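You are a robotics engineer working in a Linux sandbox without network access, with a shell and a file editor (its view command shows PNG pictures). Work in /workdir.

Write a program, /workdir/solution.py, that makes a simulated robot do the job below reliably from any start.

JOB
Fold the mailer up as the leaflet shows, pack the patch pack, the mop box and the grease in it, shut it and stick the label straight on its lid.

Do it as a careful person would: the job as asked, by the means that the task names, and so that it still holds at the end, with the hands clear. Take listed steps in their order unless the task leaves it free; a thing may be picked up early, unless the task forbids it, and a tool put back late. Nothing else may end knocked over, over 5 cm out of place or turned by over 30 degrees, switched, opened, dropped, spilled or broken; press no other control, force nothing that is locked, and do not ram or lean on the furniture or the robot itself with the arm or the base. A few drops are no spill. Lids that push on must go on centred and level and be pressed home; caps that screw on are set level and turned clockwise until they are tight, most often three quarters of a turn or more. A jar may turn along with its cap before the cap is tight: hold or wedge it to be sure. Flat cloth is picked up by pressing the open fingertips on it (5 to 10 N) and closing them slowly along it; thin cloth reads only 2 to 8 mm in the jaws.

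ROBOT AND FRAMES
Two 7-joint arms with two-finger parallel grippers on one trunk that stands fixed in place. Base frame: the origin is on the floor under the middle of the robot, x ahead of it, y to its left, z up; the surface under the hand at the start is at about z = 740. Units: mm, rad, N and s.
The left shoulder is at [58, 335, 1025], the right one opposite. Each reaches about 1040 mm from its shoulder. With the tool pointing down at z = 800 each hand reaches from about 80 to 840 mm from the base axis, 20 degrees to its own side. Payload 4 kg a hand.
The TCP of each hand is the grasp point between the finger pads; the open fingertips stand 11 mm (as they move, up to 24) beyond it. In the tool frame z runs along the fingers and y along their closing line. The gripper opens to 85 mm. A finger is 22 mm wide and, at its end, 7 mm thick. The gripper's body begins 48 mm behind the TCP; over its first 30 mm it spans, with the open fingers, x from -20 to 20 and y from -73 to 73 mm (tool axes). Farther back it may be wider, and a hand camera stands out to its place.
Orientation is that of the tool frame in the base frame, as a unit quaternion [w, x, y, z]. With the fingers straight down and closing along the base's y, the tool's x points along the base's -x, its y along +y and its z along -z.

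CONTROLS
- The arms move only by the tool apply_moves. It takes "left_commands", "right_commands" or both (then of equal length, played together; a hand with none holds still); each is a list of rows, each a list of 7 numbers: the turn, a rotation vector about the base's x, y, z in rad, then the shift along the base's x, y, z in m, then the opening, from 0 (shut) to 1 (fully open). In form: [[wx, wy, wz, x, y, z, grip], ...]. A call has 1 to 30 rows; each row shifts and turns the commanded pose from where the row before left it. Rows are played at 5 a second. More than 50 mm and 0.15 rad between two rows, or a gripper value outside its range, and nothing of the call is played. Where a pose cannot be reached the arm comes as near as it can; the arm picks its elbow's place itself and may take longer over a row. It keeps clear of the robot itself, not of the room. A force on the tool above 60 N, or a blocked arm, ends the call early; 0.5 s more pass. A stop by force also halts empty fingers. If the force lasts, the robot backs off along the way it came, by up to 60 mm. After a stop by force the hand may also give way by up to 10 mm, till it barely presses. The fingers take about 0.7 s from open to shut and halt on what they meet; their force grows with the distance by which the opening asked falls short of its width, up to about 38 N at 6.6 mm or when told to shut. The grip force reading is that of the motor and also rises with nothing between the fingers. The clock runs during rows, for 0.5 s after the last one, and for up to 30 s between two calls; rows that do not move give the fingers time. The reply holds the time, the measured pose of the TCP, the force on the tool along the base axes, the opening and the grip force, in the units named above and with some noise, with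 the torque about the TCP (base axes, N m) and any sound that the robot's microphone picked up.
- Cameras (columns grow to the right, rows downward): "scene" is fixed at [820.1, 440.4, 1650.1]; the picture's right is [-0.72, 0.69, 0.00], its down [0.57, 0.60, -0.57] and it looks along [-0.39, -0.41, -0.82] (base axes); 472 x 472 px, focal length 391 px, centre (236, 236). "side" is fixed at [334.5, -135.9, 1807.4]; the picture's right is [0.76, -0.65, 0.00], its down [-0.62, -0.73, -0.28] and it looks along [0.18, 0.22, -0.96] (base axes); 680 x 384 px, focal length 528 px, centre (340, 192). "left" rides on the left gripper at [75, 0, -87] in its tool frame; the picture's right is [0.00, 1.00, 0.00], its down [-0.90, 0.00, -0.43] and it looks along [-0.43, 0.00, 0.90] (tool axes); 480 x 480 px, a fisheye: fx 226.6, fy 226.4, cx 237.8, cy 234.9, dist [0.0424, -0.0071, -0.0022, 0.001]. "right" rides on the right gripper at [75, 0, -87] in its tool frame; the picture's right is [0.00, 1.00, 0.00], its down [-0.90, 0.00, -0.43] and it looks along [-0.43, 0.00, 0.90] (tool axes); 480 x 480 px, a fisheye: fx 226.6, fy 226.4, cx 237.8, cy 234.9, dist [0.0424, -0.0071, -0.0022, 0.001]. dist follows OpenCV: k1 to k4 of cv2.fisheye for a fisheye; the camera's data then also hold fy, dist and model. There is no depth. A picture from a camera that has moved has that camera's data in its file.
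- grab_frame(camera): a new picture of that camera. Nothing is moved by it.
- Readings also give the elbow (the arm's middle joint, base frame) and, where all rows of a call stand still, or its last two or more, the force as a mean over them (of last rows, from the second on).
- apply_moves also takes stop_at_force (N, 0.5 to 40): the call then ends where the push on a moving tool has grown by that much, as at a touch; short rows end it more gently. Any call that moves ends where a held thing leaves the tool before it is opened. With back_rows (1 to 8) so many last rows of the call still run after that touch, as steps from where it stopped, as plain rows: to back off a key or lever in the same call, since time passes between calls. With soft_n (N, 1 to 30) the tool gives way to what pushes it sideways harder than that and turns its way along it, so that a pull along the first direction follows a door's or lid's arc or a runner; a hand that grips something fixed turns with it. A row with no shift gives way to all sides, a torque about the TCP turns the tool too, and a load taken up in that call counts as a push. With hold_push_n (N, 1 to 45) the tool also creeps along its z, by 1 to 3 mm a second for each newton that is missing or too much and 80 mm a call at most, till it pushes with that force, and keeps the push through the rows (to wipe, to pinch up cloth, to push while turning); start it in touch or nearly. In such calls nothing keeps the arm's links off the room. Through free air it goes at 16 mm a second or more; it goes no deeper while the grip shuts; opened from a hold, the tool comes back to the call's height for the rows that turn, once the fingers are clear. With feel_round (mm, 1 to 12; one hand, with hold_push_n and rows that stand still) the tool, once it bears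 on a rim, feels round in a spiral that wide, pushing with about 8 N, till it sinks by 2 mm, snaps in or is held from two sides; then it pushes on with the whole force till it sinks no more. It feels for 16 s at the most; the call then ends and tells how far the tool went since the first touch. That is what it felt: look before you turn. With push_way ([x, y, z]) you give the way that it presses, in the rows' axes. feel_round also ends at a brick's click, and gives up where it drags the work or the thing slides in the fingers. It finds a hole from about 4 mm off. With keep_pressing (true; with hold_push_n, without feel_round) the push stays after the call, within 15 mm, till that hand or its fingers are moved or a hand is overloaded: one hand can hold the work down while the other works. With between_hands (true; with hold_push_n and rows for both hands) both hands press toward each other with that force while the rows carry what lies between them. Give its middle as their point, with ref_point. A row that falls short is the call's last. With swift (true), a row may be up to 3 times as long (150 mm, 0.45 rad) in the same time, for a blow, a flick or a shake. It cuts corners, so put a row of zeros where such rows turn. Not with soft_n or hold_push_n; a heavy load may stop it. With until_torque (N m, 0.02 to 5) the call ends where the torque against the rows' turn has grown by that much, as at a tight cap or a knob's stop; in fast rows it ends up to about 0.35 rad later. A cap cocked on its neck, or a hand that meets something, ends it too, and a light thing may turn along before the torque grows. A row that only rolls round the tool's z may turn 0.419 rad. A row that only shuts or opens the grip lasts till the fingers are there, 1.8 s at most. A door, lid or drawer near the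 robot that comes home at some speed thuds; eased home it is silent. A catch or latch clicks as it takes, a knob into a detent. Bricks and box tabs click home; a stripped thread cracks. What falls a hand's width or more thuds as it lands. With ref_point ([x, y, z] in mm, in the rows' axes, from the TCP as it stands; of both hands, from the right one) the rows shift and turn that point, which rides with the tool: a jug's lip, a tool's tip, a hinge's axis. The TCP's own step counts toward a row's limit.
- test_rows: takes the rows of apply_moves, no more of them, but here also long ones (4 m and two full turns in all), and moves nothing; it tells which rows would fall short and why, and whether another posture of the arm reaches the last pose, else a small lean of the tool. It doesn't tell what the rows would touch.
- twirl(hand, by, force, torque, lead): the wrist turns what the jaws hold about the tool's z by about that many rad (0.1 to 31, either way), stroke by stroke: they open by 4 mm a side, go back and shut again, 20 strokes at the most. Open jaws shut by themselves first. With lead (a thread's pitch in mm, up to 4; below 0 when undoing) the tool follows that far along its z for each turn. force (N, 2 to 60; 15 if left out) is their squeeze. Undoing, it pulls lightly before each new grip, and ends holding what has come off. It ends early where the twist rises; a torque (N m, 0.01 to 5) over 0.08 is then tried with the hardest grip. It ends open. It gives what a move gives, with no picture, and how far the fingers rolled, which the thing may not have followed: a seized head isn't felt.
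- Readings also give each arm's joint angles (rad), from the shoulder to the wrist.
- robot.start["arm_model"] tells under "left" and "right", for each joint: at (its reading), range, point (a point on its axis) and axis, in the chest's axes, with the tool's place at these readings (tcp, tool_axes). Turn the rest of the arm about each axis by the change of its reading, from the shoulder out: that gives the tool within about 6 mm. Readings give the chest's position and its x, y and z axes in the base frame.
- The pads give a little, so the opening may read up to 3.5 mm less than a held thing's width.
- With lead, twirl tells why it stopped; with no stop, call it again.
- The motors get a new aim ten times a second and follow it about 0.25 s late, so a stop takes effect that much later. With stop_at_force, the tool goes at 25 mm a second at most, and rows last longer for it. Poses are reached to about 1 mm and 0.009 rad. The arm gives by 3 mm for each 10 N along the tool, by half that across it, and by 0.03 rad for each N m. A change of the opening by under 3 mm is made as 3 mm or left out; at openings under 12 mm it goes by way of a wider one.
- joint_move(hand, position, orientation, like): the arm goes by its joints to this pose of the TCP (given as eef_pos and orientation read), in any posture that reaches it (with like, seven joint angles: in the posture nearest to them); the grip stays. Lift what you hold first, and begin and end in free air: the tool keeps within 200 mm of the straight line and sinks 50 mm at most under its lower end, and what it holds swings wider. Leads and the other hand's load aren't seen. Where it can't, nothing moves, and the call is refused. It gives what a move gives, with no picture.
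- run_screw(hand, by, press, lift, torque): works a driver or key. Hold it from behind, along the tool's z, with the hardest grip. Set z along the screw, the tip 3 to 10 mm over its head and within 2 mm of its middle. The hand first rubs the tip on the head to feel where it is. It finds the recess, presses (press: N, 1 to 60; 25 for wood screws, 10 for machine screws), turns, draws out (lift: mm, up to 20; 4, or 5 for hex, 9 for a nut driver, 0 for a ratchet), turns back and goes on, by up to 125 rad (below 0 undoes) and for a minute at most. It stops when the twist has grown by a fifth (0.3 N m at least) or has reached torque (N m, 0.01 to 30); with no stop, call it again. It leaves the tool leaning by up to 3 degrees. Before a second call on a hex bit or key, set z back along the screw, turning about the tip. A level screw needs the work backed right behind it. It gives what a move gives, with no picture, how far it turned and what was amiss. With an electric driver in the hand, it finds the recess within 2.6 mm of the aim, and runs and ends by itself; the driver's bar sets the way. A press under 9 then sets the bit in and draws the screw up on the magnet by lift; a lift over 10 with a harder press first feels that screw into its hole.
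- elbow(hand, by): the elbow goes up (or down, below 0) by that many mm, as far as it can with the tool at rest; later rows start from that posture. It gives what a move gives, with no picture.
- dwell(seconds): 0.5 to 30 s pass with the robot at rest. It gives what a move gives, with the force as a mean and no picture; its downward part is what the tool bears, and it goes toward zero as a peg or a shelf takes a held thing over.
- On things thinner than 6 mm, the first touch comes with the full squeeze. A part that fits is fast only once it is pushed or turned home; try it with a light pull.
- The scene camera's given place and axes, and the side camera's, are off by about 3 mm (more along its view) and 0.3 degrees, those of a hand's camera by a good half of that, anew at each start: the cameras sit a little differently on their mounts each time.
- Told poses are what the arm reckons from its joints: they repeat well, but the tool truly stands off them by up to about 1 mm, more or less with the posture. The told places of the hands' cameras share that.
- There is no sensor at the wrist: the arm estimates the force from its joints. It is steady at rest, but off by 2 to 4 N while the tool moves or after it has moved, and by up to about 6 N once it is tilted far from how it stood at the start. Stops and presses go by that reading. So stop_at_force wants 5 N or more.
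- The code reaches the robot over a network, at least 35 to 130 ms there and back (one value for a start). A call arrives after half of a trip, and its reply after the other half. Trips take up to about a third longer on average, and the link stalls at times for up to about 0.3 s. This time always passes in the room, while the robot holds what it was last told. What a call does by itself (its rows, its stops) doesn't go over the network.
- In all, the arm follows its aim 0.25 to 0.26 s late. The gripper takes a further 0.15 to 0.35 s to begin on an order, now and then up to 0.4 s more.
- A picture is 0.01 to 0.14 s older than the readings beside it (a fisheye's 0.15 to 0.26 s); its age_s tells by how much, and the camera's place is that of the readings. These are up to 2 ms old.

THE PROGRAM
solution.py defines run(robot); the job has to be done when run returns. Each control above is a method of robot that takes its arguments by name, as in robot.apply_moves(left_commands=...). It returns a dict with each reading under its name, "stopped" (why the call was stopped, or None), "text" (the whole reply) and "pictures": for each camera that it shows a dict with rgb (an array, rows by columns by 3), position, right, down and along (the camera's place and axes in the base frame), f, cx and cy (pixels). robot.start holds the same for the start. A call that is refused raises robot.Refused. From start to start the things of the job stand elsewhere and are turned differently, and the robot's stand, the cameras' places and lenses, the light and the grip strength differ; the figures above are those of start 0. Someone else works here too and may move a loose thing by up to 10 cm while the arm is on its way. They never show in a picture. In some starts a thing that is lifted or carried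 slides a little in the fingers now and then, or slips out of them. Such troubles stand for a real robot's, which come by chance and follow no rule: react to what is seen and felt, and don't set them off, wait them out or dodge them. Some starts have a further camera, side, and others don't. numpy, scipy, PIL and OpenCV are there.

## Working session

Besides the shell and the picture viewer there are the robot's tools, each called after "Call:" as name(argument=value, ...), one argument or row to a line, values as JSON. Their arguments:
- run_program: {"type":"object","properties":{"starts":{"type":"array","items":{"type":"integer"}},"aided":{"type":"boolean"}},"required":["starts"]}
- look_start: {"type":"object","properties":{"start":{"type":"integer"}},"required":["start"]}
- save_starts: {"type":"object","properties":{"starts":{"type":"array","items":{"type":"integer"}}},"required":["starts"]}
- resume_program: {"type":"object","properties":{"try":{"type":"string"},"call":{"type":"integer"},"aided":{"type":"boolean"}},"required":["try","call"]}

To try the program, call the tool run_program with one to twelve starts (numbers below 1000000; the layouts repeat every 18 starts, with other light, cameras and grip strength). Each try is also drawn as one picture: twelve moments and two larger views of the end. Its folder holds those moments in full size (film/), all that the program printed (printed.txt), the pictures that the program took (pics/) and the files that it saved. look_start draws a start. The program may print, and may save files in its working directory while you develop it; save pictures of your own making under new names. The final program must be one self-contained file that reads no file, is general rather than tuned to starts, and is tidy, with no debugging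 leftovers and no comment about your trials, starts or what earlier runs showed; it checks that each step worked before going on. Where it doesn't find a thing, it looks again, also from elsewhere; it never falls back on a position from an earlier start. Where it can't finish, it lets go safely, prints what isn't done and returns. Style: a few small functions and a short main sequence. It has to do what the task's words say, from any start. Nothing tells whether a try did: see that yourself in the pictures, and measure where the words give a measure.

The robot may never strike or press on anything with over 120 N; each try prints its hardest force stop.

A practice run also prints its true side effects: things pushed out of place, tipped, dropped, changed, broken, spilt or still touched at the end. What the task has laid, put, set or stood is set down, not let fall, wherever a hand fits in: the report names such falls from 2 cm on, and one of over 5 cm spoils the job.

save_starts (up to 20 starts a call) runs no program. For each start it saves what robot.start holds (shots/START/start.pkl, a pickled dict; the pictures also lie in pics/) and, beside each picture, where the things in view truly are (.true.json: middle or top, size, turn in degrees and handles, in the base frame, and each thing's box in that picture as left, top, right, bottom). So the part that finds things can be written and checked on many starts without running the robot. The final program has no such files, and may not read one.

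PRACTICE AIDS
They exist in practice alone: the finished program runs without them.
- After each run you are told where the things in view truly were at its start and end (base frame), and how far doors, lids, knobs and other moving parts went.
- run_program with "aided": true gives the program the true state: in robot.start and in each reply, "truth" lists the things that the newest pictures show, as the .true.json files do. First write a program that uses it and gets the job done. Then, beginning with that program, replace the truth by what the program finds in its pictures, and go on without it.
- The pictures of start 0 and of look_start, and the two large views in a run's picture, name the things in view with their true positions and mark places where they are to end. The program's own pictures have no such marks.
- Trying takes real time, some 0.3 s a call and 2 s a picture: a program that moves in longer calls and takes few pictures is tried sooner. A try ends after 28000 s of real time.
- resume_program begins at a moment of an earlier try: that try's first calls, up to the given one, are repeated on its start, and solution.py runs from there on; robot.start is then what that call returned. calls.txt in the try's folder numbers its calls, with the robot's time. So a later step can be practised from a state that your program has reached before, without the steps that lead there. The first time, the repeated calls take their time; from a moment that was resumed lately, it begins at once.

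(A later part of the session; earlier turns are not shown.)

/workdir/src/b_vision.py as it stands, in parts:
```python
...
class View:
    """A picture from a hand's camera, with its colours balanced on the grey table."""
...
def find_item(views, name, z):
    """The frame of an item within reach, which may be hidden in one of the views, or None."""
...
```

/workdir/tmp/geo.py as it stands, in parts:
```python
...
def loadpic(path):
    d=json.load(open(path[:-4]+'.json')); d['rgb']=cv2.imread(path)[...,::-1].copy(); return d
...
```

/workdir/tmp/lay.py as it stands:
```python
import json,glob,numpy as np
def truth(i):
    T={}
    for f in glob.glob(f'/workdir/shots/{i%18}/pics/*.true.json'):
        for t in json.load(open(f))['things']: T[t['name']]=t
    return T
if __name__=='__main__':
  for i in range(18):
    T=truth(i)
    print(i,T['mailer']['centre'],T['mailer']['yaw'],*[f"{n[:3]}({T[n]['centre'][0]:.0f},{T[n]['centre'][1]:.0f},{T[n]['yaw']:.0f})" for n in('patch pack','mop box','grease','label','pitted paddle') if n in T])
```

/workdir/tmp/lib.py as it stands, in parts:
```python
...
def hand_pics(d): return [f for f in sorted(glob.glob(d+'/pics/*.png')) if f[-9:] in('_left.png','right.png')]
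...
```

```bash
cd /workdir && cat src/c_bench.py
```

```text
# ---------------------------------------------------------------- the bench

TABLE = 740.0


def paint(polygons, margin):
    """The cells of the grid under these polygons or within a margin of them."""
    mask = np.zeros(GRID.shape[:2], np.uint8)
    for polygon in polygons:
        cv2.fillPoly(mask, [np.round((polygon[:, 1::-1] - GRID[0, 0, ::-1]) / CELL).astype(np.int32)], 1)
    return cv2.distanceTransform(1 - mask, cv2.DIST_L2, 5) <= margin / CELL


def fits(mask, length, width):
    """The cells round which a rectangle, this long in x and this wide in y, lies within the mask."""
    kernel = np.ones([2 * round(size / CELL / 2) + 1 for size in (length, width)], np.uint8)
    return cv2.erode(mask.astype(np.uint8), kernel, borderValue=0) > 0


def footprint(name, place):
    return place.point(cuboid(*SIZES[name])[0])


class Bench:
    """What is known of the table and of the things on it."""

    def __init__(self, arms):
        self.arms, self.locked = arms, set()
        views = [View(arms.robot.start["pictures"][hand], arms.camera_shift[hand]) for hand in HANDS]
        for upright in (False, True):
            arms.go_home(*HANDS, upright=upright)
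            views += arms.look(*HANDS)
        self.z = self.feel_table(frame_of(self.seek("blank", find_blank, TABLE, views)))
        for hand, shift in zip(HANDS, camera_shifts(views, self.seek("blank", find_blank, self.z, views))):
            arms.camera_shift[hand][:] = shift
        self.mailer = self.seek("blank", find_blank, self.z, views)
        self.label = self.seek("label", find_label, self.z, views[-2:])
        self.items = {name: self.seek(name, partial(find_item, name=name), self.z, views[-2:]) for name in SIZES}
        self.map_table(bare_table(views, self.z))

    @property
    def box(self):
        return frame_of(self.mailer)

    def seek(self, what, find, z, views=None):
        """Finds a thing in these views, or else by looking down from one place after another."""
        for some in itertools.chain([views] if views else [], self.look_round()):
            if found := find(some, z=z):
                return found
        raise Trouble(f"the {what} is not to be seen")

    def look_round(self):
        for x, y in ((500, 230), (600, 330), (400, 330), (580, 150)):
            self.arms.go_home(*HANDS, upright=True)
            self.arms.move({hand: Pose([x, -SIDE[hand] * y, 1040], DOWN, self.arms.aim[hand].gap) for hand in HANDS})
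            yield self.arms.look(*HANDS)

    def feel_table(self, blank):
        """The height of the table, from a light touch on the blank."""
        arms, hand = self.arms, "left" if blank.origin[1] > 0 else "right"
        arms.move({hand: [Pose(blank.point([0, 20, height]), DOWN) for height in (120, 14)]})
        arms.press(hand, 8)
        if arms.force(hand)[2] < 4:
            arms.press(hand, 8)
        z = arms.measured(hand).tip[2] - 2.8
        arms.release(hand, 120)
        return z

    def map_table(self, bare):
        """Marks the room that the table offers, and chooses the place where the blank is to be folded."""
        x, y = GRID[:, 0, 0], GRID[0, :, 1]
        loose = mailer_faces(self.mailer) + [footprint(*item) for item in self.items.items()]
        room = ndimage.binary_opening(ndimage.binary_closing(bare | paint(loose, 16), iterations=2), iterations=5)
        labels = ndimage.label(room)[0]
        self.front = np.median(x[bare.argmax(0)][bare.any(0)])
        self.room = (labels == np.bincount(labels[room]).argmax()) & (GRID[..., 0] > self.front)
        feeder, edge = self.label.point(rectangle(-60, 60, -30, 112))[:, 1].max(), GRID[self.room][:, 1].min()
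        self.middle = np.clip(max(feeder + 275, edge + 525), 0, 65)
        back = x[(x > 560) & ~fits(self.room, 0, 170)[:, np.abs(y - self.middle).argmin()]].min(initial=x[-1])
        self.goal = Frame(np.clip(470, self.front + 76, back - 300), self.middle, self.z, -90)

    def others(self, name):
        return [footprint(other, place) for other, place in self.items.items() if other != name]

    def off_feeder(self, points):
        """How far the nearest of these points is from the feeder and its label, seen from above."""
        beyond = np.abs(self.label.local(points)[..., None, :2] - [(0, 0), (0, 53)]) - [(45, 30), (60, 59)]
        return np.linalg.norm(np.maximum(beyond, 0), axis=-1).min()

    def locate(self, angles=(), implied=()):
        """Looks at the mailer from both sides; tells whether the creases named have turned to these angles."""
        for upright in (False, True):
            self.arms.go_home(*HANDS, upright=upright)
            views = self.arms.look(*HANDS)
            for spread in ([0], range(-100, 101, 25)):
                figures, share = fit_mailer(views, self.mailer, dict(angles), dict(implied), spread)
                note('locate', figures=figures, share=share, views=(views, dict(self.mailer), dict(angles), dict(implied)))  #D
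                if share > 0.85:
                    if abs(figures["x"] - self.mailer["x"]) < 4.5 and abs(figures["yaw"] - self.mailer["yaw"]) < 1.5:
                        figures.update(x=self.mailer["x"], yaw=self.mailer["yaw"])
                    self.mailer = figures
                    return has_angles(figures, dict(angles))
        raise Trouble("the mailer is not to be seen")


# ---------------------------------------------------------------- moving the items

def item_grip(place, gap, height=0.0):
    """The pose of a hand round an item that lies in this frame; the camera is toward +u."""
    return place.pose([10, 0, 4 + height], DOWN, gap)


def knuckle_room(bench, name, place):
    """How far the knuckles of a hand round this item would be from the feeder."""
    span = SIZES[name][1] / 2 + 48
    return bench.off_feeder(place.point(rectangle(-4, 24, -span, span)))


def push_clear(bench, hand, name, place):
    """Pushes an item along its length until a hand can take it without touching the feeder."""
    arms, length = bench.arms, SIZES[name][0]
    away = -np.sign(place.local(bench.label.point([0, 41, 0]))[1])
    for tilt, distance, way in itertools.product((0, 15), range(20, 220, 10), (1, -1)):
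        R = place.R @ lean(0, tilt * away, -away * Y)
        end = Frame(*place.point([way * distance, 0, 0]), place.yaw)
        start, stop = (frame.point([-way * (length / 2 + 12 + play), 0, 6]) for frame, play in ((place, 9), (end, 0)))
        knuckles = np.linspace(start + 55 * unit(start - stop), stop + 55 * unit(stop - start)) - 70 * R[:, 2]
        if (knuckle_room(bench, name, end) > 20 and bench.off_feeder(knuckles) > 25
                and bench.room[paint([footprint(name, end)], 5)].all()):
            arms.move({hand: [Pose(start + 110 * Z, R), Pose(start + 25 * Z, R)]})
            arms.touch(hand, Pose(start, R))
            arms.move({hand: Pose(stop, R)}, speed=60)
            arms.move({hand: [Pose(stop + lift * Z + 6 * unit(start - stop), R) for lift in (0, 110)]})
            bench.items[name] = end
            return
    raise Trouble(f"there is no room for a hand at the {name}")


def draw_clear(bench, hand, name, place):
    """Draws an item by its top toward where the table leaves the fingers most room."""
    arms, (_, width, height) = bench.arms, SIZES[name]
    taken = paint(bench.others(name) + mailer_faces(bench.mailer), 0)
    room = ndimage.distance_transform_edt(bench.room & ~taken)
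    span = place.point(rectangle(-5, 25, -width / 2 - 20, width / 2 + 20))
    shift = max((turn(Z, way) @ (35 * X) for way in range(0, 360, 30)), key=lambda by: room[paint([span + by], 0)].mean())
    above = [item_grip(place, gap, height + 15) for gap in (width + 24, 0)]
    arms.move({hand: above + [place.pose((height + 5) * Z, DOWN)]}, speed=60)
    arms.press(hand, 10)
    arms.move({hand: arms.aim[hand].shifted(shift)}, speed=40)
    arms.release(hand, 110)


def come_over(bench, name):
    """Brings a hand close over an item, looking twice on the way; returns the hand and the item's frame."""
    arms, gap = bench.arms, SIZES[name][1] + 24
    for _ in range(6):
        place = bench.items[name]
        hand = "left" if place.origin[1] > 30 else "right"
        place = Frame(*place.origin, SIDE[hand] * ((SIDE[hand] * place.yaw + 25) % 180 - 25))
        arms.go_home(OTHER[hand])
        arms.go_home(hand, upright=True, yaw=place.yaw)
        arms.move({hand: Pose([500, place.origin[1], 1000], place.R @ DOWN, gap)})
        for height in (110, 26):
            arms.move({hand: item_grip(place, gap, height)})
            seen, share = fit_item(arms.look(hand), name, place)
            note(f'over {height}', item=(name, seen), share=share)  #D
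            if share < 0.5 or np.linalg.norm(seen.origin - place.origin) > 12:
                arms.move({hand: [item_grip(place, gap, 110), Pose([500, place.origin[1], 1000], place.R @ DOWN, gap)]})
                bench.items[name] = bench.seek(name, partial(find_item, name=name), bench.z)
                break
            place = seen
            if knuckle_room(bench, name, place) < 7:
                push_clear(bench, hand, name, place)
                break
        else:
            return hand, place
    raise Trouble(f"the {name} does not stay where it is")


def pick(bench, name):
    """Takes hold of an item; returns the hand and the item's frame."""
    arms, width = bench.arms, SIZES[name][1]
    hand, place = come_over(bench, name)
    bench.items[name] = place
    arms.move({hand: item_grip(place, width + 24, 20)})
    if arms.touch(hand, item_grip(place, width + 24)) > 5:
        draw_clear(bench, hand, name, place)
        raise Trouble(f"the fingers did not pass the {name}")
    arms.grip(hand, width + 3)
    if not 14 < arms.grip(hand, 0) < width + 5:
        raise Trouble(f"the {name} is not between the fingers")
    arms.laden = hand
    return hand, place


def carry_item(bench, hand, stops):
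    """Carries the held item through stops of (x, y, height, yaw)."""
    bench.arms.move({hand: [item_grip(Frame(x, y, bench.z, yaw), 0, height) for x, y, height, yaw in stops]})


def set_down(arms, hand, place):
    """Lowers the held item into this frame and lets go of it."""
    if arms.touch(hand, item_grip(place, 0, -0.5)) > 10:
        raise Trouble("something is in the way of the held thing")
    arms.laden = None
    arms.grip(hand, arms.measured(hand).gap + 7)


def lane(bench, y):
    """The nearest y at which a carried item is clear of the things beside the mailer."""
    return np.clip(y, bench.middle - 175, bench.middle + 175)


def needed_room(bench):
    """The cells that the mailer and the hands will sweep."""
    shift = bench.goal.point(PIVOT) - bench.box.point(PIVOT)
    shape = mailer_faces(bench.mailer)[::2] + [bench.box.point(rectangle(-175, 175, -87, 87))]
    swept = paint([face + share * shift for face in shape for share in np.linspace(0, 1, 8)], 10)
    return swept | (np.abs(GRID[..., 1] - bench.middle + 7) < 243)


def parking_place(bench, name, needed):
    """The nearest place beside the mailer's room where an item can lie along x and be taken up again."""
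    (length, width, _), here = SIZES[name], bench.items[name].origin
    others = paint(bench.others(name), 0)
    shoulder = [60, 330 if here[1] > 30 else -330]
    free = (fits(~needed, length + 16, width + 16) & fits(~others, length + 40, width + 70)
            & (np.abs(np.linalg.norm(GRID - shoulder, axis=-1) - 480) < 215) & (GRID[..., 1] * shoulder[1] > 0))
    passable = fits(bench.room, length + 20, width + 20)
    for margin in (110, 50):
        cells = np.argwhere(free & fits(bench.room, 70, width + margin))
        for i, j in sorted(cells, key=lambda cell: np.linalg.norm(GRID[tuple(cell)] - here[:2])):
            x, y = GRID[i, j]
            way = (GRID[i, :, 1] - y) * (GRID[i, :, 1] - lane(bench, y)) <= 0
            if passable[i, way].all() and all(knuckle_room(bench, name, Frame(x, y, bench.z, yaw)) > 15 for yaw in (0, 180)):
                return x, y
    raise Trouble(f"there is no free place for the {name}")


def park(bench, name, needed):
    """Moves an item out of the mailer's way."""
    hand, place = pick(bench, name)
    (x0, y0, _), (x, y) = place.origin, parking_place(bench, name, needed)
    yaw = 180 * round(place.yaw / 180)
    bench.items[name] = spot = Frame(x, y, bench.z, yaw)
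    by = lane(bench, y0)
    carry_item(bench, hand, [(x0, y0, 27, place.yaw), (x0, by, 27, place.yaw), (x, by, 27, yaw), (x, y, 27, yaw)])
    set_down(bench.arms, hand, spot)
    bench.arms.move({hand: bench.arms.aim[hand].shifted(110 * Z)})


# ---------------------------------------------------------------- moving the blank

PIVOT = np.array([0, 45, 0])
CORNERS = np.array([(1, 1), (1, -1), (-1, 1), (-1, -1)])


def in_notch(box, corner, play, height=0):
    """The pose of a shut hand in the notch between an ear and a side flap."""
    extent = np.abs(box.R.T @ DOWN)[:2, :2] @ [11, 7.3]
    return Pose(box.point([*(corner * ([147.5, 58.5] + extent + play)), height]), DOWN)


def notch_room(bench, corner, frames):
    """How well hands in these notches keep from each other, the feeder, the table's edge and the end of their reach."""
    left, right = (np.array([in_notch(frame, s * corner, 0).tip for frame in frames]) for s in (-1, 1))
    farthest = np.linalg.norm(np.vstack([left - [60, 330, 0], right - [60, -330, 0]])[:, :2], axis=1).max()
    both = np.vstack([left, right])
    overlap = both[:, 0].min() - bench.front + 10
    return min((left - right)[:, 1].min(), 2 * bench.off_feeder(both), 10 * overlap, 6 * (735 - farthest))


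def best_slide(bench, box):
    """The room, notches and frames of the best slide to the blank's place; a wide turn stops a quarter short."""
    goal, slides = bench.goal, []
    off = (goal.yaw - box.yaw + 180) % 360 - 180
    for short, corner in itertools.product((0,) if abs(off) < 105 else (90, -90, 100, -100), CORNERS):
        by = (off - short + 180) % 360 - 180
        frames = [Frame(*(goal.point(PIVOT) - turn(Z, yaw) @ PIVOT), yaw) for yaw in sweep(box.yaw, box.yaw + by, 5)]
        for frame in frames:
            notches = CORNERS if short and frame is frames[-1] else (corner, -corner)
            frame.origin[0] += max(0, bench.front + 6 - min(in_notch(frame, notch, 0).tip[0] for notch in notches))
        room = notch_room(bench, corner, [box] + frames)
        if short and room > 0:
            room = min(room, best_slide(bench, frames[-1])[0])
        slides.append((room - abs(by) / 10, corner, [box] + frames))
    return max(slides, key=lambda slide: slide[0])


def slide_blank(bench):
    """Slides the blank with a hand in each of two opposite notches, which stay over the table."""
    arms, box = bench.arms, bench.box
    _, corner, frames = best_slide(bench, box)

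    def both(*stops):
        return {hand: [in_notch(frame, s * corner, *rest) for frame, *rest in stops] for hand, s in SIDE.items()}

    arms.go_home(*HANDS, upright=True)
    arms.move(both((box, 8, 90), (box, 8, 25)))
    arms.move(both((box, 8, -2), (box, 0.5, -2)), speed=40)
    note('in notches')  #D
    arms.move(both(*[(frame, 0.5, -2) for frame in frames]), speed=90)
    note('slid')  #D
    drawn_back = Frame(*frames[-1].origin - 40 * X, frames[-1].yaw)
    arms.move(both((frames[-1], 5, 0), (frames[-1], 3, 12), (drawn_back, 3, 90)))
```

```bash
cd /workdir && cat src/a_motion.py
```

```text
import itertools
import re
from contextlib import contextmanager, suppress
from functools import partial

import cv2
import numpy as np
from scipy import ndimage
from scipy.spatial.transform import Rotation

HANDS = ("left", "right")
SIDE = {"left": -1, "right": 1}
OTHER = {"left": "right", "right": "left"}
X, Y, Z = np.eye(3)


class Trouble(Exception):
    """A step did not go as planned."""


def unit(v):
    v = np.asarray(v, float)
    return v / np.linalg.norm(v)


def turn(axis, degrees):
    return Rotation.from_rotvec(unit(axis) * np.radians(degrees)).as_matrix()


def axes(fingers, camera):
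    """Tool axes with the fingers along one direction and the camera toward another."""
    z = unit(fingers)
    x = unit(np.asarray(camera, float) - z * np.dot(camera, z))
    return np.column_stack([x, np.cross(z, x), z])


def lean(u, v, camera):
    """Tool axes with the fingers down and the hand leaning by these degrees toward +x and +y."""
    return axes(-np.array([np.tan(np.radians(u)), np.tan(np.radians(v)), 1]), camera)


DOWN = axes(-Z, X)


def polar(degrees):
    return np.cos(np.radians(degrees)), np.sin(np.radians(degrees))


def sweep(first, last, step=8):
    return np.linspace(first, last, int(abs(last - first) // step) + 2)


def reach(gap):
    """How far the fingertips stand beyond the TCP at this opening."""
    return np.sqrt(57.5 ** 2 - (gap / 2 - 5.6) ** 2) - 33.2


class Pose:
    """A hand's place: the point between its fingertips, its axes and its opening."""

    def __init__(self, tip, R, gap=0.0):
        self.tip, self.R, self.gap = np.array(tip, float), np.array(R, float), float(gap)

    @property
    def tcp(self):
        return self.tip - self.R[:, 2] * reach(self.gap)

    def shifted(self, by, gap=None):
        return Pose(self.tip + by, self.R, self.gap if gap is None else gap)

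    def toward(self, other, share):
        spin = Rotation.from_matrix(other.R @ self.R.T).as_rotvec()
        return Pose(self.tip + share * (other.tip - self.tip),
                    Rotation.from_rotvec(share * spin).as_matrix() @ self.R,
                    self.gap + share * (other.gap - self.gap))


def angle_between(a, b):
    return np.linalg.norm(Rotation.from_matrix(a @ b.T).as_rotvec())


class Arms:
    """Plays paths of poses and keeps track of what each hand was last told."""

    def __init__(self, robot):
        self.robot, self.reading = robot, robot.start
        self.aim = {hand: self.measured(hand) for hand in HANDS}
        self.camera_shift = {hand: np.zeros(3) for hand in HANDS}
        self.laden, self.clicks = None, 0

    def call(self, control, **arguments):
        try:
            self.reading = getattr(self.robot, control)(**arguments)
        except self.robot.Refused as refusal:
            raise Trouble(str(refusal)) from refusal
        self.clicks += (self.reading.get("heard") or "").count("click")

    def measured(self, hand):
        w, x, y, z = self.reading[hand + "_orientation"]
        R = Rotation.from_quat([x, y, z, w]).as_matrix()
        gap = float(np.clip(self.reading[hand + "_opening"], 0, 85))
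        return Pose(self.reading[hand + "_eef_pos"] + R[:, 2] * reach(gap), R, gap)

    def force(self, hand):
        return np.array(self.reading[hand + "_force"])

    def steps(self, paths, speed, spin):
        """Cuts the hands' paths, leg by leg together, into rows of one fifth of a second."""
        last = {hand: self.aim[hand] for hand in paths}
        rows = []
        for leg in range(max(map(len, paths.values()))):
            goal = {hand: path[min(leg, len(path) - 1)] for hand, path in paths.items()}
            count = max(max(np.linalg.norm(goal[h].tip - last[h].tip) / (speed / 5),
                            np.linalg.norm(goal[h].tcp - last[h].tcp) / 45,
                            angle_between(goal[h].R, last[h].R) / min(0.145, spin / 5),
                            abs(goal[h].gap - last[h].gap) / 22) for h in paths)
            count = max(1, int(np.ceil(count - 1e-6)))
            rows += [{h: last[h].toward(goal[h], (i + 1) / count) for h in paths} for i in range(count)]
            last = goal
        return rows

    def play(self, rows, options):
        """Plays up to thirty rows in one call; returns why it ended early, or None."""
        commands = {}
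        for hand in rows[0]:
            chain = [self.aim[hand]] + [row[hand] for row in rows]
            commands[hand + "_commands"] = [
                [*Rotation.from_matrix(b.R @ a.R.T).as_rotvec().tolist(),
                 *((b.tcp - a.tcp) / 1000).tolist(), float(np.clip(b.gap / 85, 0, 1))]
                for a, b in zip(chain, chain[1:])]
        self.call("apply_moves", **commands, **options)
        short = re.search("out of reach.*", self.reading["text"])
        stopped = self.reading["stopped"] or (short and short.group())
        for hand in rows[0]:
            chain = [self.aim[hand]] + [row[hand] for row in rows]
            self.aim[hand] = self.nearest(chain, hand) if stopped else chain[-1]
        if stopped and "row's line" not in stopped:
            for hand in HANDS:
                self.settle(hand)
        return stopped

    def move(self, paths, speed=200.0, spin=0.72, **options):
        """Moves along {hand: pose or list of poses}; tells whether a touch that was asked for ended it."""
        rows = self.steps({hand: [path] if isinstance(path, Pose) else path for hand, path in paths.items()}, speed, spin)
        while rows:
            stopped = self.play(rows[:30], options)
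            if not stopped:
                rows = rows[30:]
            elif "row's line" in stopped:
                return True
            elif "left the tool" in stopped and not self.laden:
                done = int(re.search(r"in row (\d+)", stopped).group(1))
                rest = {hand: [row[hand] for row in rows[done - 1:]] for hand in paths}
                rows = self.steps(rest, 1.05 * speed, 1.05 * spin)
            else:
                raise Trouble(stopped)
        return False

    def settle(self, hand):
        """Takes a hand's place anew from the readings."""
        now = self.measured(hand)
        self.aim[hand] = Pose(now.tip, now.R, self.aim[hand].gap)

    def nearest(self, chain, hand):
        """The pose on an interrupted path at which the hand came to rest."""
        now = self.measured(hand)
        fine = [a.toward(b, s) for a, b in zip(chain, chain[1:]) for s in np.linspace(0, 1, 41)]
        return min(fine, key=lambda p: np.linalg.norm(p.tcp - now.tcp) + 60 * angle_between(p.R, now.R))

    def touch(self, hand, pose):
        """Moves slowly toward a pose until the hand meets something; returns how far short of it that was."""
        self.move({hand: pose}, speed=25, stop_at_force=7)
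        return np.linalg.norm(self.measured(hand).tip - pose.tip)

    def grip(self, hand, gap):
        """Opens or shuts the fingers where they are; returns the opening that they came to."""
        self.move({hand: [self.aim[hand].shifted(0, gap)] * 4})
        self.wait()
        return self.reading[hand + "_opening"]

    def press(self, hand, force):
        """Presses down from where the hand is and keeps the push until the hand is moved."""
        self.play([{hand: self.aim[hand]}] * 8, dict(hold_push_n=force, push_way=[0, 0, -1], keep_pressing=True))

    def release(self, hand, height):
        """Lifts a pressing hand."""
        self.move({hand: self.aim[hand].shifted(height * Z)})
        self.settle(hand)

    def swing(self, hand, pose, like):
        """Takes a hand to a pose by its joints, in the posture nearest to these joint angles."""
        now = self.aim[hand]
        if np.allclose(pose.tip, now.tip, atol=1) and angle_between(pose.R, now.R) < 0.02:
            return
        pose = pose.shifted(0, now.gap)
        x, y, z, w = Rotation.from_matrix(pose.R).as_quat()
        self.call("joint_move", hand=hand, position=pose.tcp.tolist(), orientation=[w, x, y, z], like=like)
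        if self.reading["stopped"]:
            self.settle(hand)
            raise Trouble(self.reading["stopped"])
        self.aim[hand] = pose

    def go_home(self, *hands, upright=False, yaw=0.0):
        """Takes hands to high places before their shoulders with the elbows up."""
        for hand in hands:
            s = SIDE[hand]
            if upright:
                posture = [-0.1, 0.3, -0.4, 1.5, 0.1, 1.3, np.radians(s * yaw) - 0.3]
                self.swing(hand, Pose([500, -230 * s, 1040], turn(Z, yaw) @ DOWN), posture)
            else:
                posture = [0.33, 0.42, 0.6, 1.7, -0.7, 1.3, 2.1]
                self.swing(hand, Pose([500, -230 * s, 980], lean(0, -25 * s, s * Y)), posture)

    def wait(self, seconds=0.5):
        self.call("dwell", seconds=seconds)

    def look(self, *hands):
        """The views of these hands' cameras, once they are at rest."""
        self.wait()
        return [View(self.robot.grab_frame(camera=hand)["pictures"][hand], self.camera_shift[hand]) for hand in hands]

    def let_go(self):
        """Sets down what is carried, opens the fingers a little and lifts both hands clear."""
        hand, self.laden = self.laden, None
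        if hand and self.measured(hand).gap > 10:
            self.touch(hand, self.aim[hand].shifted(-80 * Z))
        for hand in HANDS:
            self.settle(hand)
            if self.aim[hand].tip[2] < 975:
                self.grip(hand, min(85, self.measured(hand).gap + 10))
                back = self.aim[hand].shifted(-50 * self.aim[hand].R[:, 2])
                with suppress(Trouble):
                    self.move({hand: [back, back.shifted(max(0, 900 - back.tip[2]) * Z)]}, speed=80)


class Frame:
    """The mailer's frame: u to its right, v toward its lid, w up from the table."""

    def __init__(self, x, y, z, yaw):
        self.origin, self.yaw = np.array([x, y, z], float), float(yaw)
        self.R = turn(Z, yaw)

    def point(self, p):
        return self.origin + np.asarray(p, float) @ self.R.T

    def local(self, p):
        return (np.asarray(p, float) - self.origin) @ self.R

    def pose(self, tip, R, gap=0.0):
        return Pose(self.point(tip), self.R @ R, gap)
```

```bash
cd /workdir && ls runs/066_start73/ runs/066_start73/pics | tail -40; cat tmp/lib.py; cat dev.sh mk.sh final.sh; cat src/dev.py
```

```text
361_left.json
361_left.png
362_right.json
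362_right.png
364_left.json
364_left.png
365_right.json
365_right.png
375_left.json
375_left.png
376_right.json
376_right.png
378_left.json
378_left.png
379_right.json
379_right.png
389_left.json
389_left.png
390_right.json
390_right.png
392_left.json
392_left.png
393_right.json
393_right.png
402_left.json
402_left.png
403_right.json
403_right.png
405_left.json
405_left.png
406_right.json
406_right.png
416_left.json
416_left.png
417_right.json
417_right.png
419_left.json
419_left.png
420_right.json
420_right.png
import sys,glob,time,pickle; sys.path.insert(0,'/workdir/tmp')
from geo import loadpic
from lay import truth
G={}; exec(''.join(open(f).read() for f in sorted(glob.glob('/workdir/src/[a-z]_*.py'))),G); globals().update({k:v for k,v in G.items() if not k.startswith('__')})
np.set_printoptions(precision=1,suppress=True,linewidth=200)
def vw(d,*ns): return [View(loadpic(glob.glob(f'/workdir/runs/{d}*/pics/{n}*.png')[0]),np.zeros(3)) for n in ns]
def draw(view,faces,s=1):
    im=cv2.resize(np.ascontiguousarray(view.picture['rgb'][...,::-1]),None,fx=s,fy=s,interpolation=cv2.INTER_CUBIC)
    for f in faces: cv2.polylines(im,[np.round(((view.project(f)+.5)*s-.5)*16).astype(np.int32)],True,(255,0,255),1,cv2.LINE_AA,4)
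    return im
def sheet(ims,c=3):
    ims=list(ims)
    while len(ims)%c: ims.append(ims[0]*0)
    cv2.imwrite('/workdir/tmp/a.png',np.vstack([np.hstack(ims[i:i+c]) for i in range(0,len(ims),c)]))
def hand_pics(d): return [f for f in sorted(glob.glob(d+'/pics/*.png')) if f[-9:] in('_left.png','right.png')]
def survey(s):
    d=glob.glob(f'/workdir/runs/03[67]_start{s}')[0]; V=[View(loadpic(f),np.zeros(3)) for f in hand_pics(d)]
    return V[:2]+V[4:]+V[2:4] if '036' in d else V
#!/bin/bash
# dev.sh [first last [RUNDIR]] ; PICS=1 for extra pictures
cd /workdir; python3 - "$@" <<'P'
import sys,pickle,base64,zlib,glob,os
a=sys.argv[1:]; first,last=(int(a[0]),int(a[1])) if a else (0,99); st=None
if len(a)>2:
    d=pickle.load(open(glob.glob(f'runs/{a[2]}*/states.pkl')[0],'rb'))[first]; st=base64.b64encode(zlib.compress(pickle.dumps(d))).decode(); print('resume at call',d['n'])
open('tmp/job.py','w').write(f"ONCE={bool(os.environ.get('ONCE'))}\ndef main(S): job(S,{first},{last},{st!r},{int(os.environ.get('PICS',0))})\n")
P
./mk.sh tmp/job.py
#!/bin/bash
cd /workdir; cat src/[a-z]_*.py src/dev.py "$1" > solution.py; python3 -m py_compile solution.py
#!/bin/bash
cd /workdir
{ cat src/header.txt; cat src/[a-z]_*.py | grep -v '  #D$'; } > solution.py
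python3 -m py_compile solution.py
grep -n 'note(\|say(\|truth\|open(' solution.py
python3 -m pyflakes solution.py 2>/dev/null
wc solution.py

# ---- development aids
import pickle, os
np.set_printoptions(precision=1,suppress=True,linewidth=200)
SHORT={'front':('mailer front wall','F'),'back':('mailer back wall','B'),'lid':('mailer lid','lid'),'tuck':('mailer tuck flap','tuck')}
for s,c in(('left','l'),('right','r')):
    for m,n,k in(('front ear','front ear','FE'),('back ear','back ear','BE'),('outer','outer wall','O'),('top','wall top','T'),('inner','inner wall','I'),('wing','lid wing','W')): SHORT[f'{s} {m}']=(f'mailer {s} {n}',c+k)
LOG=open('notes.txt','w'); DEV={}; LOCS=[]
def say(*a): print(*a,file=LOG,flush=True)
class Spy:
    def __init__(s,robot,n0=0): s._r=robot; s.n=n0; s.start=robot.start; s.Refused=robot.Refused; s.truth={}; s.seen={}; s.note(robot.start); s.log=[]
    def note(s,r):
        new={t['name']:t for t in r.get('truth',[])}; s.seen.update(new); s.truth.update(new)
    def __getattr__(s,name):
        f=getattr(s._r,name)
        def call(**kw):
            r=f(**kw); s.n+=1
            if name not in('grab_frame','dwell'): s.seen={}
            else: s.note(r)
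            if 'left_eef_pos' in r or name=='grab_frame': s.log.append((s.n,name,{k:v for k,v in r.items() if k not in('pictures','text')}))
            for line in r['text'].split('\n'):
                if not re.match(r'(time|left_|right_|chest |taken|(left|right) joints allow|stops so far)',line) and name!='test_rows': say(f'   [{s.n}] '+line.replace('the force on the tool changed by as much as was asked; the commanded pose now lies on the row\'s line, as far along as the tool got','touch')[:170])
            return r
        return call
def V(v,n=1): return '('+','.join(f'{x:.{n}f}' for x in v)+')'
def note(tag,cam=None,figures=None,item=None,share=None,views=None):
    if 'A' not in DEV: return
    A=DEV['A']; S=A.robot; B=DEV.get('B'); M=frame_of(figures) if figures else B.box if B else None
    if cam and DEV.get('pics')==1 and not S.seen: S.dwell(seconds=0.5)
    if cam and DEV.get('pics')==2:
        for c in cam.split(): S.grab_frame(camera=c)
    t=S.seen; m=t.get('mailer'); s=f'[{S.n}] {tag}: '+(f'q{share:.2f} ' if share is not None else '')
    if item:
        n,p=item; s+=f'{n} {V(p.origin[:2],0)} {p.yaw:.0f} '
        if n in t: s+=f"true{V(p.local(t[n]['centre']))} {(t[n]['yaw']-p.yaw+90)%180-90:.0f} t{t[n]['tilt']}"
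    else:
        if figures: s+=f"{V(M.origin[:2],0)} {M.yaw:.1f} "+' '.join(f"{SHORT[n][1] if n in SHORT else n}={figures[n]:.0f}" for n in PANELS if abs(figures.get(n,0))>.5)+' || '
        if m and M: s+=f"M{V(M.local(m['centre']))} {(m['yaw']-M.yaw+180)%360-180:.0f} t{m['tilt']} | "
        s+=' '.join(f"{k}={t[n]['now']:.0f}" for n,k in SHORT.values() if n in t and abs(t[n]['now'])>1.5)
    if figures and views: LOCS.append(dict(tag=tag,n=S.n,pics=[v.picture for v in views[0]],shift=A.camera_shift,prior=views[1],angles=views[2],implied=views[3],truth=dict(S.truth),seen=list(t))); pickle.dump(LOCS,open('locs.pkl','wb'))
    if not figures and M:
        for h in HANDS:
            p=A.measured(h); d=p.tip-A.aim[h].tip
            if p.tip[2]<970: s+=f" |{h[0]} {V(M.local(p.tip),0)} d{V(d@M.R,0)} f{V(A.force(h)@M.R,0)} g{A.reading[h+'_opening']}"
    say(s)
def run(robot):
    S=Spy(robot)
    try: main(S)
    finally: pickle.dump(S.log,open('log.pkl','wb'))
def job(S,first=0,last=99,state=None,pics=False):
    import base64,zlib
    A=DEV['A']=Arms(S); DEV['pics']=pics
    if state:
        d=pickle.loads(zlib.decompress(base64.b64decode(state))); S.n=d['n']; B=Bench.__new__(Bench); B.arms=A; B.locked=set(); d['mailer'].update(dict(floor=0,front=80) if first>2 and abs(d['mailer'].get('floor',0))>.5 else {})
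        F=lambda f:Frame(*f); B.z,B.mailer,B.room=d['z'],d['mailer'],d['room']; B.middle=d['goal'][1]; B.front=d.get('front',300); B.label,B.goal=F(d['label']),F(d['goal']); B.items={n:F(f) for n,f in d['items'].items()}
        A.camera_shift=d['shift']; A.aim={h:Pose(*p) for h,p in d['aim'].items()}
    else: B=Bench(A); say('z',round(B.z,1),'goal',V(B.goal.origin,0),'label',V(B.label.origin,0),round(B.label.yaw))
    DEV['B']=B; f=lambda F:(*F.origin,F.yaw); states={}
    try:
        for i,(name,*step) in enumerate(steps_of_job()):
            if first<=i<=last+1:
                states[i]=dict(n=S.n,z=B.z,mailer=dict(B.mailer),room=B.room,front=B.front,label=f(B.label),goal=f(B.goal),items={n:f(p) for n,p in B.items.items()},shift=A.camera_shift,aim={h:(p.tip,p.R,p.gap) for h,p in A.aim.items()})
                pickle.dump(states,open('states.pkl','wb'))
            if first<=i<=last:
                say(f"=== {i} {name} from call {S.n} t={A.reading['time']:.0f}"); step[0](B) if ONCE else see_through(B,*step)
        print('ALL DONE')
    except (Trouble,S.Refused) as e: print('FAILED',i,name,e); say('FAILED',e)
```

```bash
cd /workdir && cat src/b_vision.py
```

```text
# ---------------------------------------------------------------- seeing

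TINTS = {"card": (18, 41, 0.35), "grease": (41, 60, 0.6), "patch pack": (85, 165, 0.18), "mop box": (195, 245, 0.38)}
SIZES = {"patch pack": (85, 50, 18), "mop box": (90, 40, 17), "grease": (85, 28, 20)}
LABEL_HEIGHT = 75.6
CELL = 4.0
GRID = np.stack(np.meshgrid(np.arange(200, 960, CELL), np.arange(-700, 700, CELL), indexing="ij"), -1)


def table_colour(rgb):
    """The commonest of a picture's bright colours, where brown card counts for less than grey."""
    high = rgb.max(2)
    bright = rgb[high > 0.6 * np.percentile(high, 90)] + 1
    warmth = np.log(bright[:, 0] / bright[:, 2])
    counts, edges = np.histogram(warmth, 25, (-0.5, 0.5))
    usual = edges[np.argmax(counts * np.exp(-4 * edges[1:]))] + 0.02
    return np.median(bright[np.abs(warmth - usual) < 0.1], 0)


class View:
    """A picture from a hand's camera, with its colours balanced on the grey table."""

    def __init__(self, picture, shift):
        self.picture, self.shift = picture, shift
        self.axes = np.array([picture["right"], picture["down"], picture["along"]]).T
        rgb = cv2.GaussianBlur(picture["rgb"].astype(np.float32), (0, 0), 0.8)
        self.hue, self.saturation, self.light = cv2.split(cv2.cvtColor(rgb / table_colour(rgb), cv2.COLOR_RGB2HSV))

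    def project(self, points):
        p = self.picture
        x, y, z = np.moveaxis((points - np.array(p["position"])) @ self.axes - self.shift, -1, 0)
        radius = np.hypot(x, y) + 1e-9
        angle = np.minimum(np.arctan2(radius, z), 1.5)
        bent = angle * np.polyval([*p["dist"][::-1], 1], angle ** 2) / radius
        return np.stack([p["cx"] + p["f"] * bent * x, p["cy"] + p["fy"] * bent * y], -1)

    def sample(self, image, points):
        pixels = self.project(points).astype(np.float32)
        return cv2.remap(image.astype(np.float32), pixels[..., 0], pixels[..., 1], cv2.INTER_LINEAR)

    def plan(self, image, z):
        """The image as seen from above on the table's grid, for things at this height."""
        return self.sample(image, np.dstack([GRID, np.full(GRID.shape[:2], z)]))

    def tint(self, name):
        """For each pixel, 1 where it has this colour, -1 where not and 0 where it is too dark or enclosed by it."""
        if name == "white":
            return np.clip((self.light - 0.8) / 0.25, -1, 1) * (self.saturation < 0.2) * (self.light > 0.05)
        first, last, full = TINTS["card" if name == "paper" else name]
        share = self.saturation * (self.hue > first) * (self.hue < last) / full
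        tint = np.clip(4 * share - 2, -1, 1) * np.clip((self.light - 0.22) / 0.15, 0, 1)
        if name == "paper":
            return -tint
        filled = ndimage.binary_fill_holes(ndimage.binary_dilation(tint > 0, iterations=3))
        return np.where(ndimage.binary_erosion(filled, iterations=5), np.maximum(tint, 0), tint)


def outline(corners, step=25):
    """The corners of a polygon, with points between them so that its sides can bend in a picture."""
    corners = np.array(corners, float)
    return np.vstack([np.linspace(a, b, int(np.linalg.norm(b - a) // step) + 1, endpoint=False)
                      for a, b in zip(corners, np.roll(corners, -1, 0))])


def rectangle(u0, u1, v0, v1, w=0.0):
    return outline([(u0, v0, w), (u1, v0, w), (u1, v1, w), (u0, v1, w)])


def cuboid(length, width, height):
    foot = np.array([(-1, -1, 0), (1, -1, 0), (1, 1, 0), (-1, 1, 0)]) * [length / 2, width / 2, 0]
    top = foot + height * Z
    return [outline(top)] + [outline([foot[i - 1], foot[i], top[i], top[i - 1]]) for i in range(4)]


class Match:
    """Rates how well a shape covers one colour in some views, and finds its best figures."""

    def __init__(self, views, tint, shape, rim=False):
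        self.views, self.shape, self.rim = views, shape, rim
        self.tints = [cv2.resize(view.tint(tint), None, fx=2, fy=2) for view in views]

    def rate(self, figures):
        """The sum of the colour over the shape, and over how many pixels it could be seen."""
        faces = self.shape(figures)
        ends = np.cumsum([len(face) for face in faces])[:-1]
        total = seen = 0.0
        for view, tint in zip(self.views, self.tints):
            pixels = 2 * view.project(np.vstack(faces)) + 0.5
            low = np.clip(pixels.min(0), 0, len(tint) - 2).astype(int)
            part = tint[low[1]:, low[0]:][tuple(slice(int(n) + 2) for n in np.maximum(pixels.max(0) - low, 0)[::-1])]
            cover = np.zeros(part.shape, np.float32)
            for index, face in enumerate(np.split(np.round((pixels - low) * 16).astype(np.int32), ends)):
                cv2.fillPoly(cover, [face], -1 if self.rim and index == 0 else 1, shift=4)
            cover *= part
            total, seen = total + cover.sum(), seen + np.abs(cover).sum()
        return total, seen

    def best(self, guesses):
        return max(guesses, key=lambda guess: self.rate(guess)[0])

    def fit(self, guess, steps, cost=0):
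        """Improves the figures in steps, at a cost for each step from the guess; returns them and the share that fits."""
        best, score = dict(guess), self.rate(guess)[0]
        for scale in 0.5 ** np.arange(7):
            for _ in range(12):
                before = score
                for name, sign in itertools.product(steps, (1, -1)):
                    trial = {**best, name: best[name] + sign * scale * steps[name]}
                    rating = self.rate(trial)[0] - cost * sum(abs(trial[key] - guess[key]) / steps[key] for key in steps)
                    if rating > score:
                        best, score = trial, rating
                if score == before:
                    break
        total, seen = self.rate(best)
        return best, total / (seen + 50)


def frame_of(figures):
    return Frame(figures["x"], figures["y"], figures["z"], figures["yaw"])


def figures_of(frame):
    return dict(zip("xyz", frame.origin), yaw=frame.yaw)


def blobs(mask):
    """The points of the table's grid in each connected part of the mask, the largest first."""
    count, labels = cv2.connectedComponents(cv2.morphologyEx(mask.astype(np.uint8), cv2.MORPH_CLOSE, np.ones((3, 3))))
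    return sorted((GRID[labels == i] for i in range(1, count)), key=len, reverse=True)


def mirrored(half):
    return half + [(-u, v) for u, v in half[::-1]]


def blank_panels():
    """Each panel of the blank: its parent, a point on its crease, the crease's axis and its outline."""
    panels = {"floor": (None, (0, 56.5), -X, mirrored([(98.3, -56.5), (98.3, 56.5)])),
              "front": ("floor", (0, -56.5), -X, mirrored([(95, -56.5), (95, -114)])),
              "back": ("floor", (0, 56.5), X, mirrored([(95, 56.5), (95, 114.6)])),
              "lid": ("back", (0, 114.6), X, mirrored([(87, 114.6), (87, 224.3)])),
              "tuck": ("lid", (0, 224.3), X, mirrored([(82, 224.3), (81, 262), (77, 271), (67, 276.5)]))}
    ear = [(95, 59), (147.5, 59), (147.5, 97), (124, 110), (95, 112.5)]
    for hand, s in SIDE.items():
        for name, parent, corners in (
                ("front ear", "front", [(u, -v) for u, v in ear]), ("back ear", "back", ear),
                ("outer", "floor", [(98.3, -58.5), (156.4, -58.5), (156.4, 58.5), (98.3, 58.5)]),
                ("top", hand + " outer", [(156.4, -58.5), (163.1, -58.5), (163.1, 58.5), (156.4, 58.5)]),
                ("inner", hand + " top", [(163.1, -54), (220.3, -51), (220.3, 51), (163.1, 54)]),
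                ("wing", "lid", [(87, 118), (100, 122), (115, 134), (128, 150), (136, 167), (136, 201), (87, 217)])):
            panels[f"{hand} {name}"] = (parent, (s * corners[0][0], 0), -s * Y, [(s * u, v) for u, v in corners])
    return {name: (parent, np.array([*point, 1.4]), axis, outline([(u, v, 0) for u, v in corners]))
            for name, (parent, point, axis, corners) in panels.items()}


PANELS = blank_panels()


def mailer_faces(figures):
    """Both faces of every panel, for a place and the angles of the creases."""
    frame = frame_of(figures)
    placed, faces = {None: (frame.R, frame.origin)}, []
    for name, (parent, point, axis, corners) in PANELS.items():
        R, shift = placed[parent]
        if figures.get(name):
            fold = turn(axis, figures[name])
            R, shift = R @ fold, shift + R @ (point - fold @ point)
        placed[name] = R, shift
        faces += [(corners + w * Z) @ R.T + shift for w in (0, 2.8)]
    return faces


def find_blank(views, z):
    """The figures of the flat blank, wherever it lies, or None."""
    match = Match(views, "card", mailer_faces)
    parts = blobs(sum(view.plan(view.tint("card"), z + 2) for view in views) > 0.3)
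    guesses = [dict(zip("xyz", [*part.mean(0), z] - turn(Z, yaw) @ [0, 57, 0]), yaw=yaw)
               for part in parts[:2] for yaw in range(-180, 180, 12)]
    figures, share = match.fit(match.best(guesses), dict(x=12, y=12, yaw=4)) if guesses else (None, 0)
    return figures if share > 0.85 else None


def has_angles(figures, angles):
    return all(abs(figures[name] - angle) < 20 for name, angle in angles.items())


def fit_mailer(views, before, angles, implied, spread):
    """The mailer's figures and the share that fits, where creases may have turned to these angles and others with them."""
    match, place = Match(views, "card", mailer_faces), dict(x=4, y=4, yaw=3, back=12)
    before = dict.fromkeys([*angles, "back"], 0) | before
    halfway = {name: (before[name] + angle) / 2 for name, angle in angles.items()}
    fitted = []
    for change in (angles | implied, halfway, {})[:3 if angles else 1]:
        guess = match.best([before | change | dict(x=before["x"] + dx, y=before["y"] + dy)
                            for dx, dy in itertools.product(spread, spread)])
        fitted.append(match.fit(guess, place | dict.fromkeys(angles, 12), cost=200))

    def merit(fit):
        return match.rate(fit[0])[0] - 20 * sum(abs(fit[0][name] - angles[name]) for name in angles)

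    figures, share = max(fitted, key=merit)
    return match.fit(figures | angles | implied, place, cost=200) if has_angles(figures, angles) else (figures, share)


def camera_shifts(views, blank):
    """How far each hand's camera sits off its told place, from where views (left and right by turns) show the blank."""
    rows, offsets = [np.diag([0, 0] + [0.3] * 6)], [np.zeros(8)]
    for index, view in enumerate(views):
        figures, share = Match([view], "card", mailer_faces).fit(blank, dict(x=3, y=3, yaw=0.5))
        points = np.vstack(mailer_faces(figures))
        seen = view.sample(view.tint("card"), 0.97 * points[None] + 0.03 * points.mean(0))[0] > 0.5
        if share > 0.85 and seen.mean() > 0.4:
            rays = points[seen] - view.picture["position"]
            row = np.eye(2, 8)
            row[:, 2 + index % 2 * 3:][:, :3] = np.c_[-np.eye(2), (rays[:, :2] / rays[:, 2:]).mean(0)] @ view.axes
            rows.append(row)
            offsets.append((frame_of(figures).point([0, 57, 0]) - frame_of(blank).point([0, 57, 0]))[:2])
    return np.linalg.lstsq(np.vstack(rows), np.concatenate(offsets), rcond=None)[0][2:].reshape(2, 3)


def fit_item(views, name, place):
    """The frame of an item near this one, with its long side along u, and the share of it that fits."""
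    def faces(figures):
        return [frame_of(figures).point(face) for face in cuboid(*SIZES[name] + np.clip(figures["blur"], -7, 5) * (X + Y))]

    figures, share = Match(views, name, faces).fit(dict(figures_of(place), blur=2), dict(x=6, y=6, yaw=8, blur=1))
    return frame_of(figures), share


def find_item(views, name, z):
    """The frame of an item within reach, which may be hidden in one of the views, or None."""
    (length, width, height), guesses = SIZES[name], []
    for part in blobs(np.max([view.plan(view.tint(name), z + height) for view in views], 0) > 0.5)[:4]:
        if 0.35 < len(part) * CELL ** 2 / (length * width) < 3 and abs(part[:, 1].mean()) < 570:
            u, v = np.linalg.svd(part - part.mean(0), full_matrices=False)[2][0]
            guesses.append(Frame(*part.mean(0), z, np.degrees(np.arctan2(v, u))))
    for groups in ([views], [[view] for view in views]):
        fitted = [fit_item(group, name, guess) for group in groups for guess in guesses]
        place, share = max(fitted, key=lambda fit: fit[1], default=(None, 0))
        if share > 0.65:
            return place
    return None


def fit_label(views, place):
    """The frame of the label near this one, by its white back half on the dark feeder, and the share that fits."""
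    faces = [rectangle(-57, 57, -2, 55), rectangle(-45, 45, -2, 30)]
    match = Match(views, "white", lambda figures: [frame_of(figures).point(face) for face in faces], rim=True)
    figures, share = match.fit(figures_of(place), dict(x=4, y=4, yaw=4))
    return frame_of(figures), share


def find_label(views, z):
    """The frame of the label on its feeder, or None."""
    u, v = np.meshgrid(np.arange(-60, 61, 8.0), np.arange(0, 81, 8.0))
    white = (np.abs(u) < 45) & (v < 30)
    weight = np.where(white, 1 / white.sum(), -1 / (~white).sum())
    plans = [view.plan(view.tint("white"), z + LABEL_HEIGHT) for view in views]
    best = (0, None)
    for yaw in range(-150, -29, 8):
        cells = np.round(np.stack([u, v], -1) @ turn(Z, yaw)[:2, :2].T / CELL).astype(int) + 26
        kernel = np.zeros((53, 53), np.float32)
        np.add.at(kernel, (cells[..., 0], cells[..., 1]), weight)
        rating = sum(cv2.filter2D(plan, -1, kernel, borderType=cv2.BORDER_CONSTANT) for plan in plans)
        if rating.max() > best[0]:
            best = rating.max(), Frame(*GRID.reshape(-1, 2)[rating.argmax()], z + LABEL_HEIGHT, yaw)
    place, share = fit_label(views, best[1]) if best[1] else (None, 0)
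    return place if share > 0.6 else None


def bare_table(views, z):
    """The cells of the grid on which some view shows nothing but the table."""
    bare = np.zeros(GRID.shape[:2], bool)
    for view in views:
        shade = np.log(cv2.GaussianBlur(view.light, (0, 0), 1) + 0.05)
        slope = np.hypot(cv2.Sobel(shade, -1, 1, 0), cv2.Sobel(shade, -1, 0, 1)) / 8
        plain = (slope < 0.025) & (view.saturation < 0.09) & (view.light > 0.5)
        count, labels = cv2.connectedComponents((view.plan(plain, z) > 0.5).astype(np.uint8), connectivity=4)
        for i in range(1, count):
            if (labels == i).sum() * CELL ** 2 > 160 ** 2 and GRID[labels == i][:, 0].min() < 560:
                bare |= labels == i
    return bare
```

```bash
cd /workdir && ls runs/066_start73/pics/*.png | tail -34 | xargs -n1 basename | tr '\n' ' '; cat > tmp/v30.py <<'E'
from lib import *
fs=hand_pics('/workdir/runs/066_start73')
import json
out=[]
for f in fs:
    if 'right' not in f: continue
    v=View(loadpic(f),np.zeros(3))
    p=find_item([v],'grease',740)
    print(f[-14:],np.round(v.picture['position']),None if p is None else (np.round(p.origin[:2]),round(p.yaw)))
E
cd tmp && python3 v30.py
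```

```text
299_left.png 300_right.png 302_left.png 303_right.png 308_left.png 312_left.png 332_left.png 333_right.png 335_left.png 336_right.png 341_right.png 344_right.png 351_left.png 352_right.png 361_left.png 362_right.png 364_left.png 365_right.png 375_left.png 376_right.png 378_left.png 379_right.png 389_left.png 390_right.png 392_left.png 393_right.png 402_left.png 403_right.png 405_left.png 406_right.png 416_left.png 417_right.png 419_left.png 420_right.png /000_right.png [ 347. -183. 1167.] (array([ 663., -247.]), 18)
/006_right.png [ 501. -203. 1101.] (array([ 666., -243.]), 17)
/013_right.png [ 575. -230. 1139.] (array([ 667., -245.]), 18)
/048_right.png [ 575. -230. 1152.] (array([ 667., -245.]), 18)
/056_right.png [ 744. -218.  962.] (array([ 666., -245.]), 18)
/059_right.png [ 746. -220.  878.] (array([ 666., -245.]), 18)
/079_right.png [ 576. -230. 1150.] (array([ 743., -274.]), 0)
/090_right.png [ 576. -230. 1152.] (array([ 744., -275.]), 1)
/119_right.png [ 501. -209. 1112.] (array([ 742., -274.]), 0)
/149_right.png [ 500. -205. 1104.] (array([ 742., -274.]), 0)
/172_right.png [ 501. -207. 1112.] (array([ 741., -274.]), 0)
/198_right.png [ 500. -208. 1112.] (array([ 741., -274.]), 1)
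/234_right.png [ 501. -209. 1112.] (array([ 742., -274.]), 1)
/269_right.png [ 501. -208. 1112.] (array([ 742., -275.]), 0)
/300_right.png [ 500. -208. 1112.] (array([ 741., -274.]), 0)
/303_right.png [ 500. -208. 1112.] (array([ 742., -274.]), 0)
/333_right.png [ 500. -209. 1112.] (array([ 742., -275.]), 0)
/336_right.png [ 500. -209. 1112.] (array([ 742., -275.]), 0)
/341_right.png [ 826. -275.  963.] (array([ 741., -275.]), 0)
/344_right.png [ 825. -274.  878.] (array([ 780., -240.]), 0)
/352_right.png [ 575. -229. 1148.] (array([ 783., -240.]), 0)
/362_right.png [ 501. -206. 1108.] (array([ 780., -239.]), 0)
/365_right.png [ 501. -206. 1108.] (array([ 780., -239.]), 0)
/376_right.png [ 501. -206. 1107.] (array([ 780., -239.]), -1)
/379_right.png [ 501. -206. 1107.] (array([ 780., -239.]), -1)
/390_right.png [ 500. -206. 1107.] (array([ 779., -239.]), 0)
/393_right.png [ 500. -206. 1107.] (array([ 779., -240.]), 1)
/403_right.png [ 501. -206. 1107.] (array([ 779., -239.]), 0)
/406_right.png [ 501. -206. 1107.] (array([ 779., -240.]), 0)
/417_right.png [ 501. -206. 1107.] (array([ 780., -240.]), 0)
/420_right.png [ 501. -206. 1107.] (array([ 779., -240.]), 0)
```

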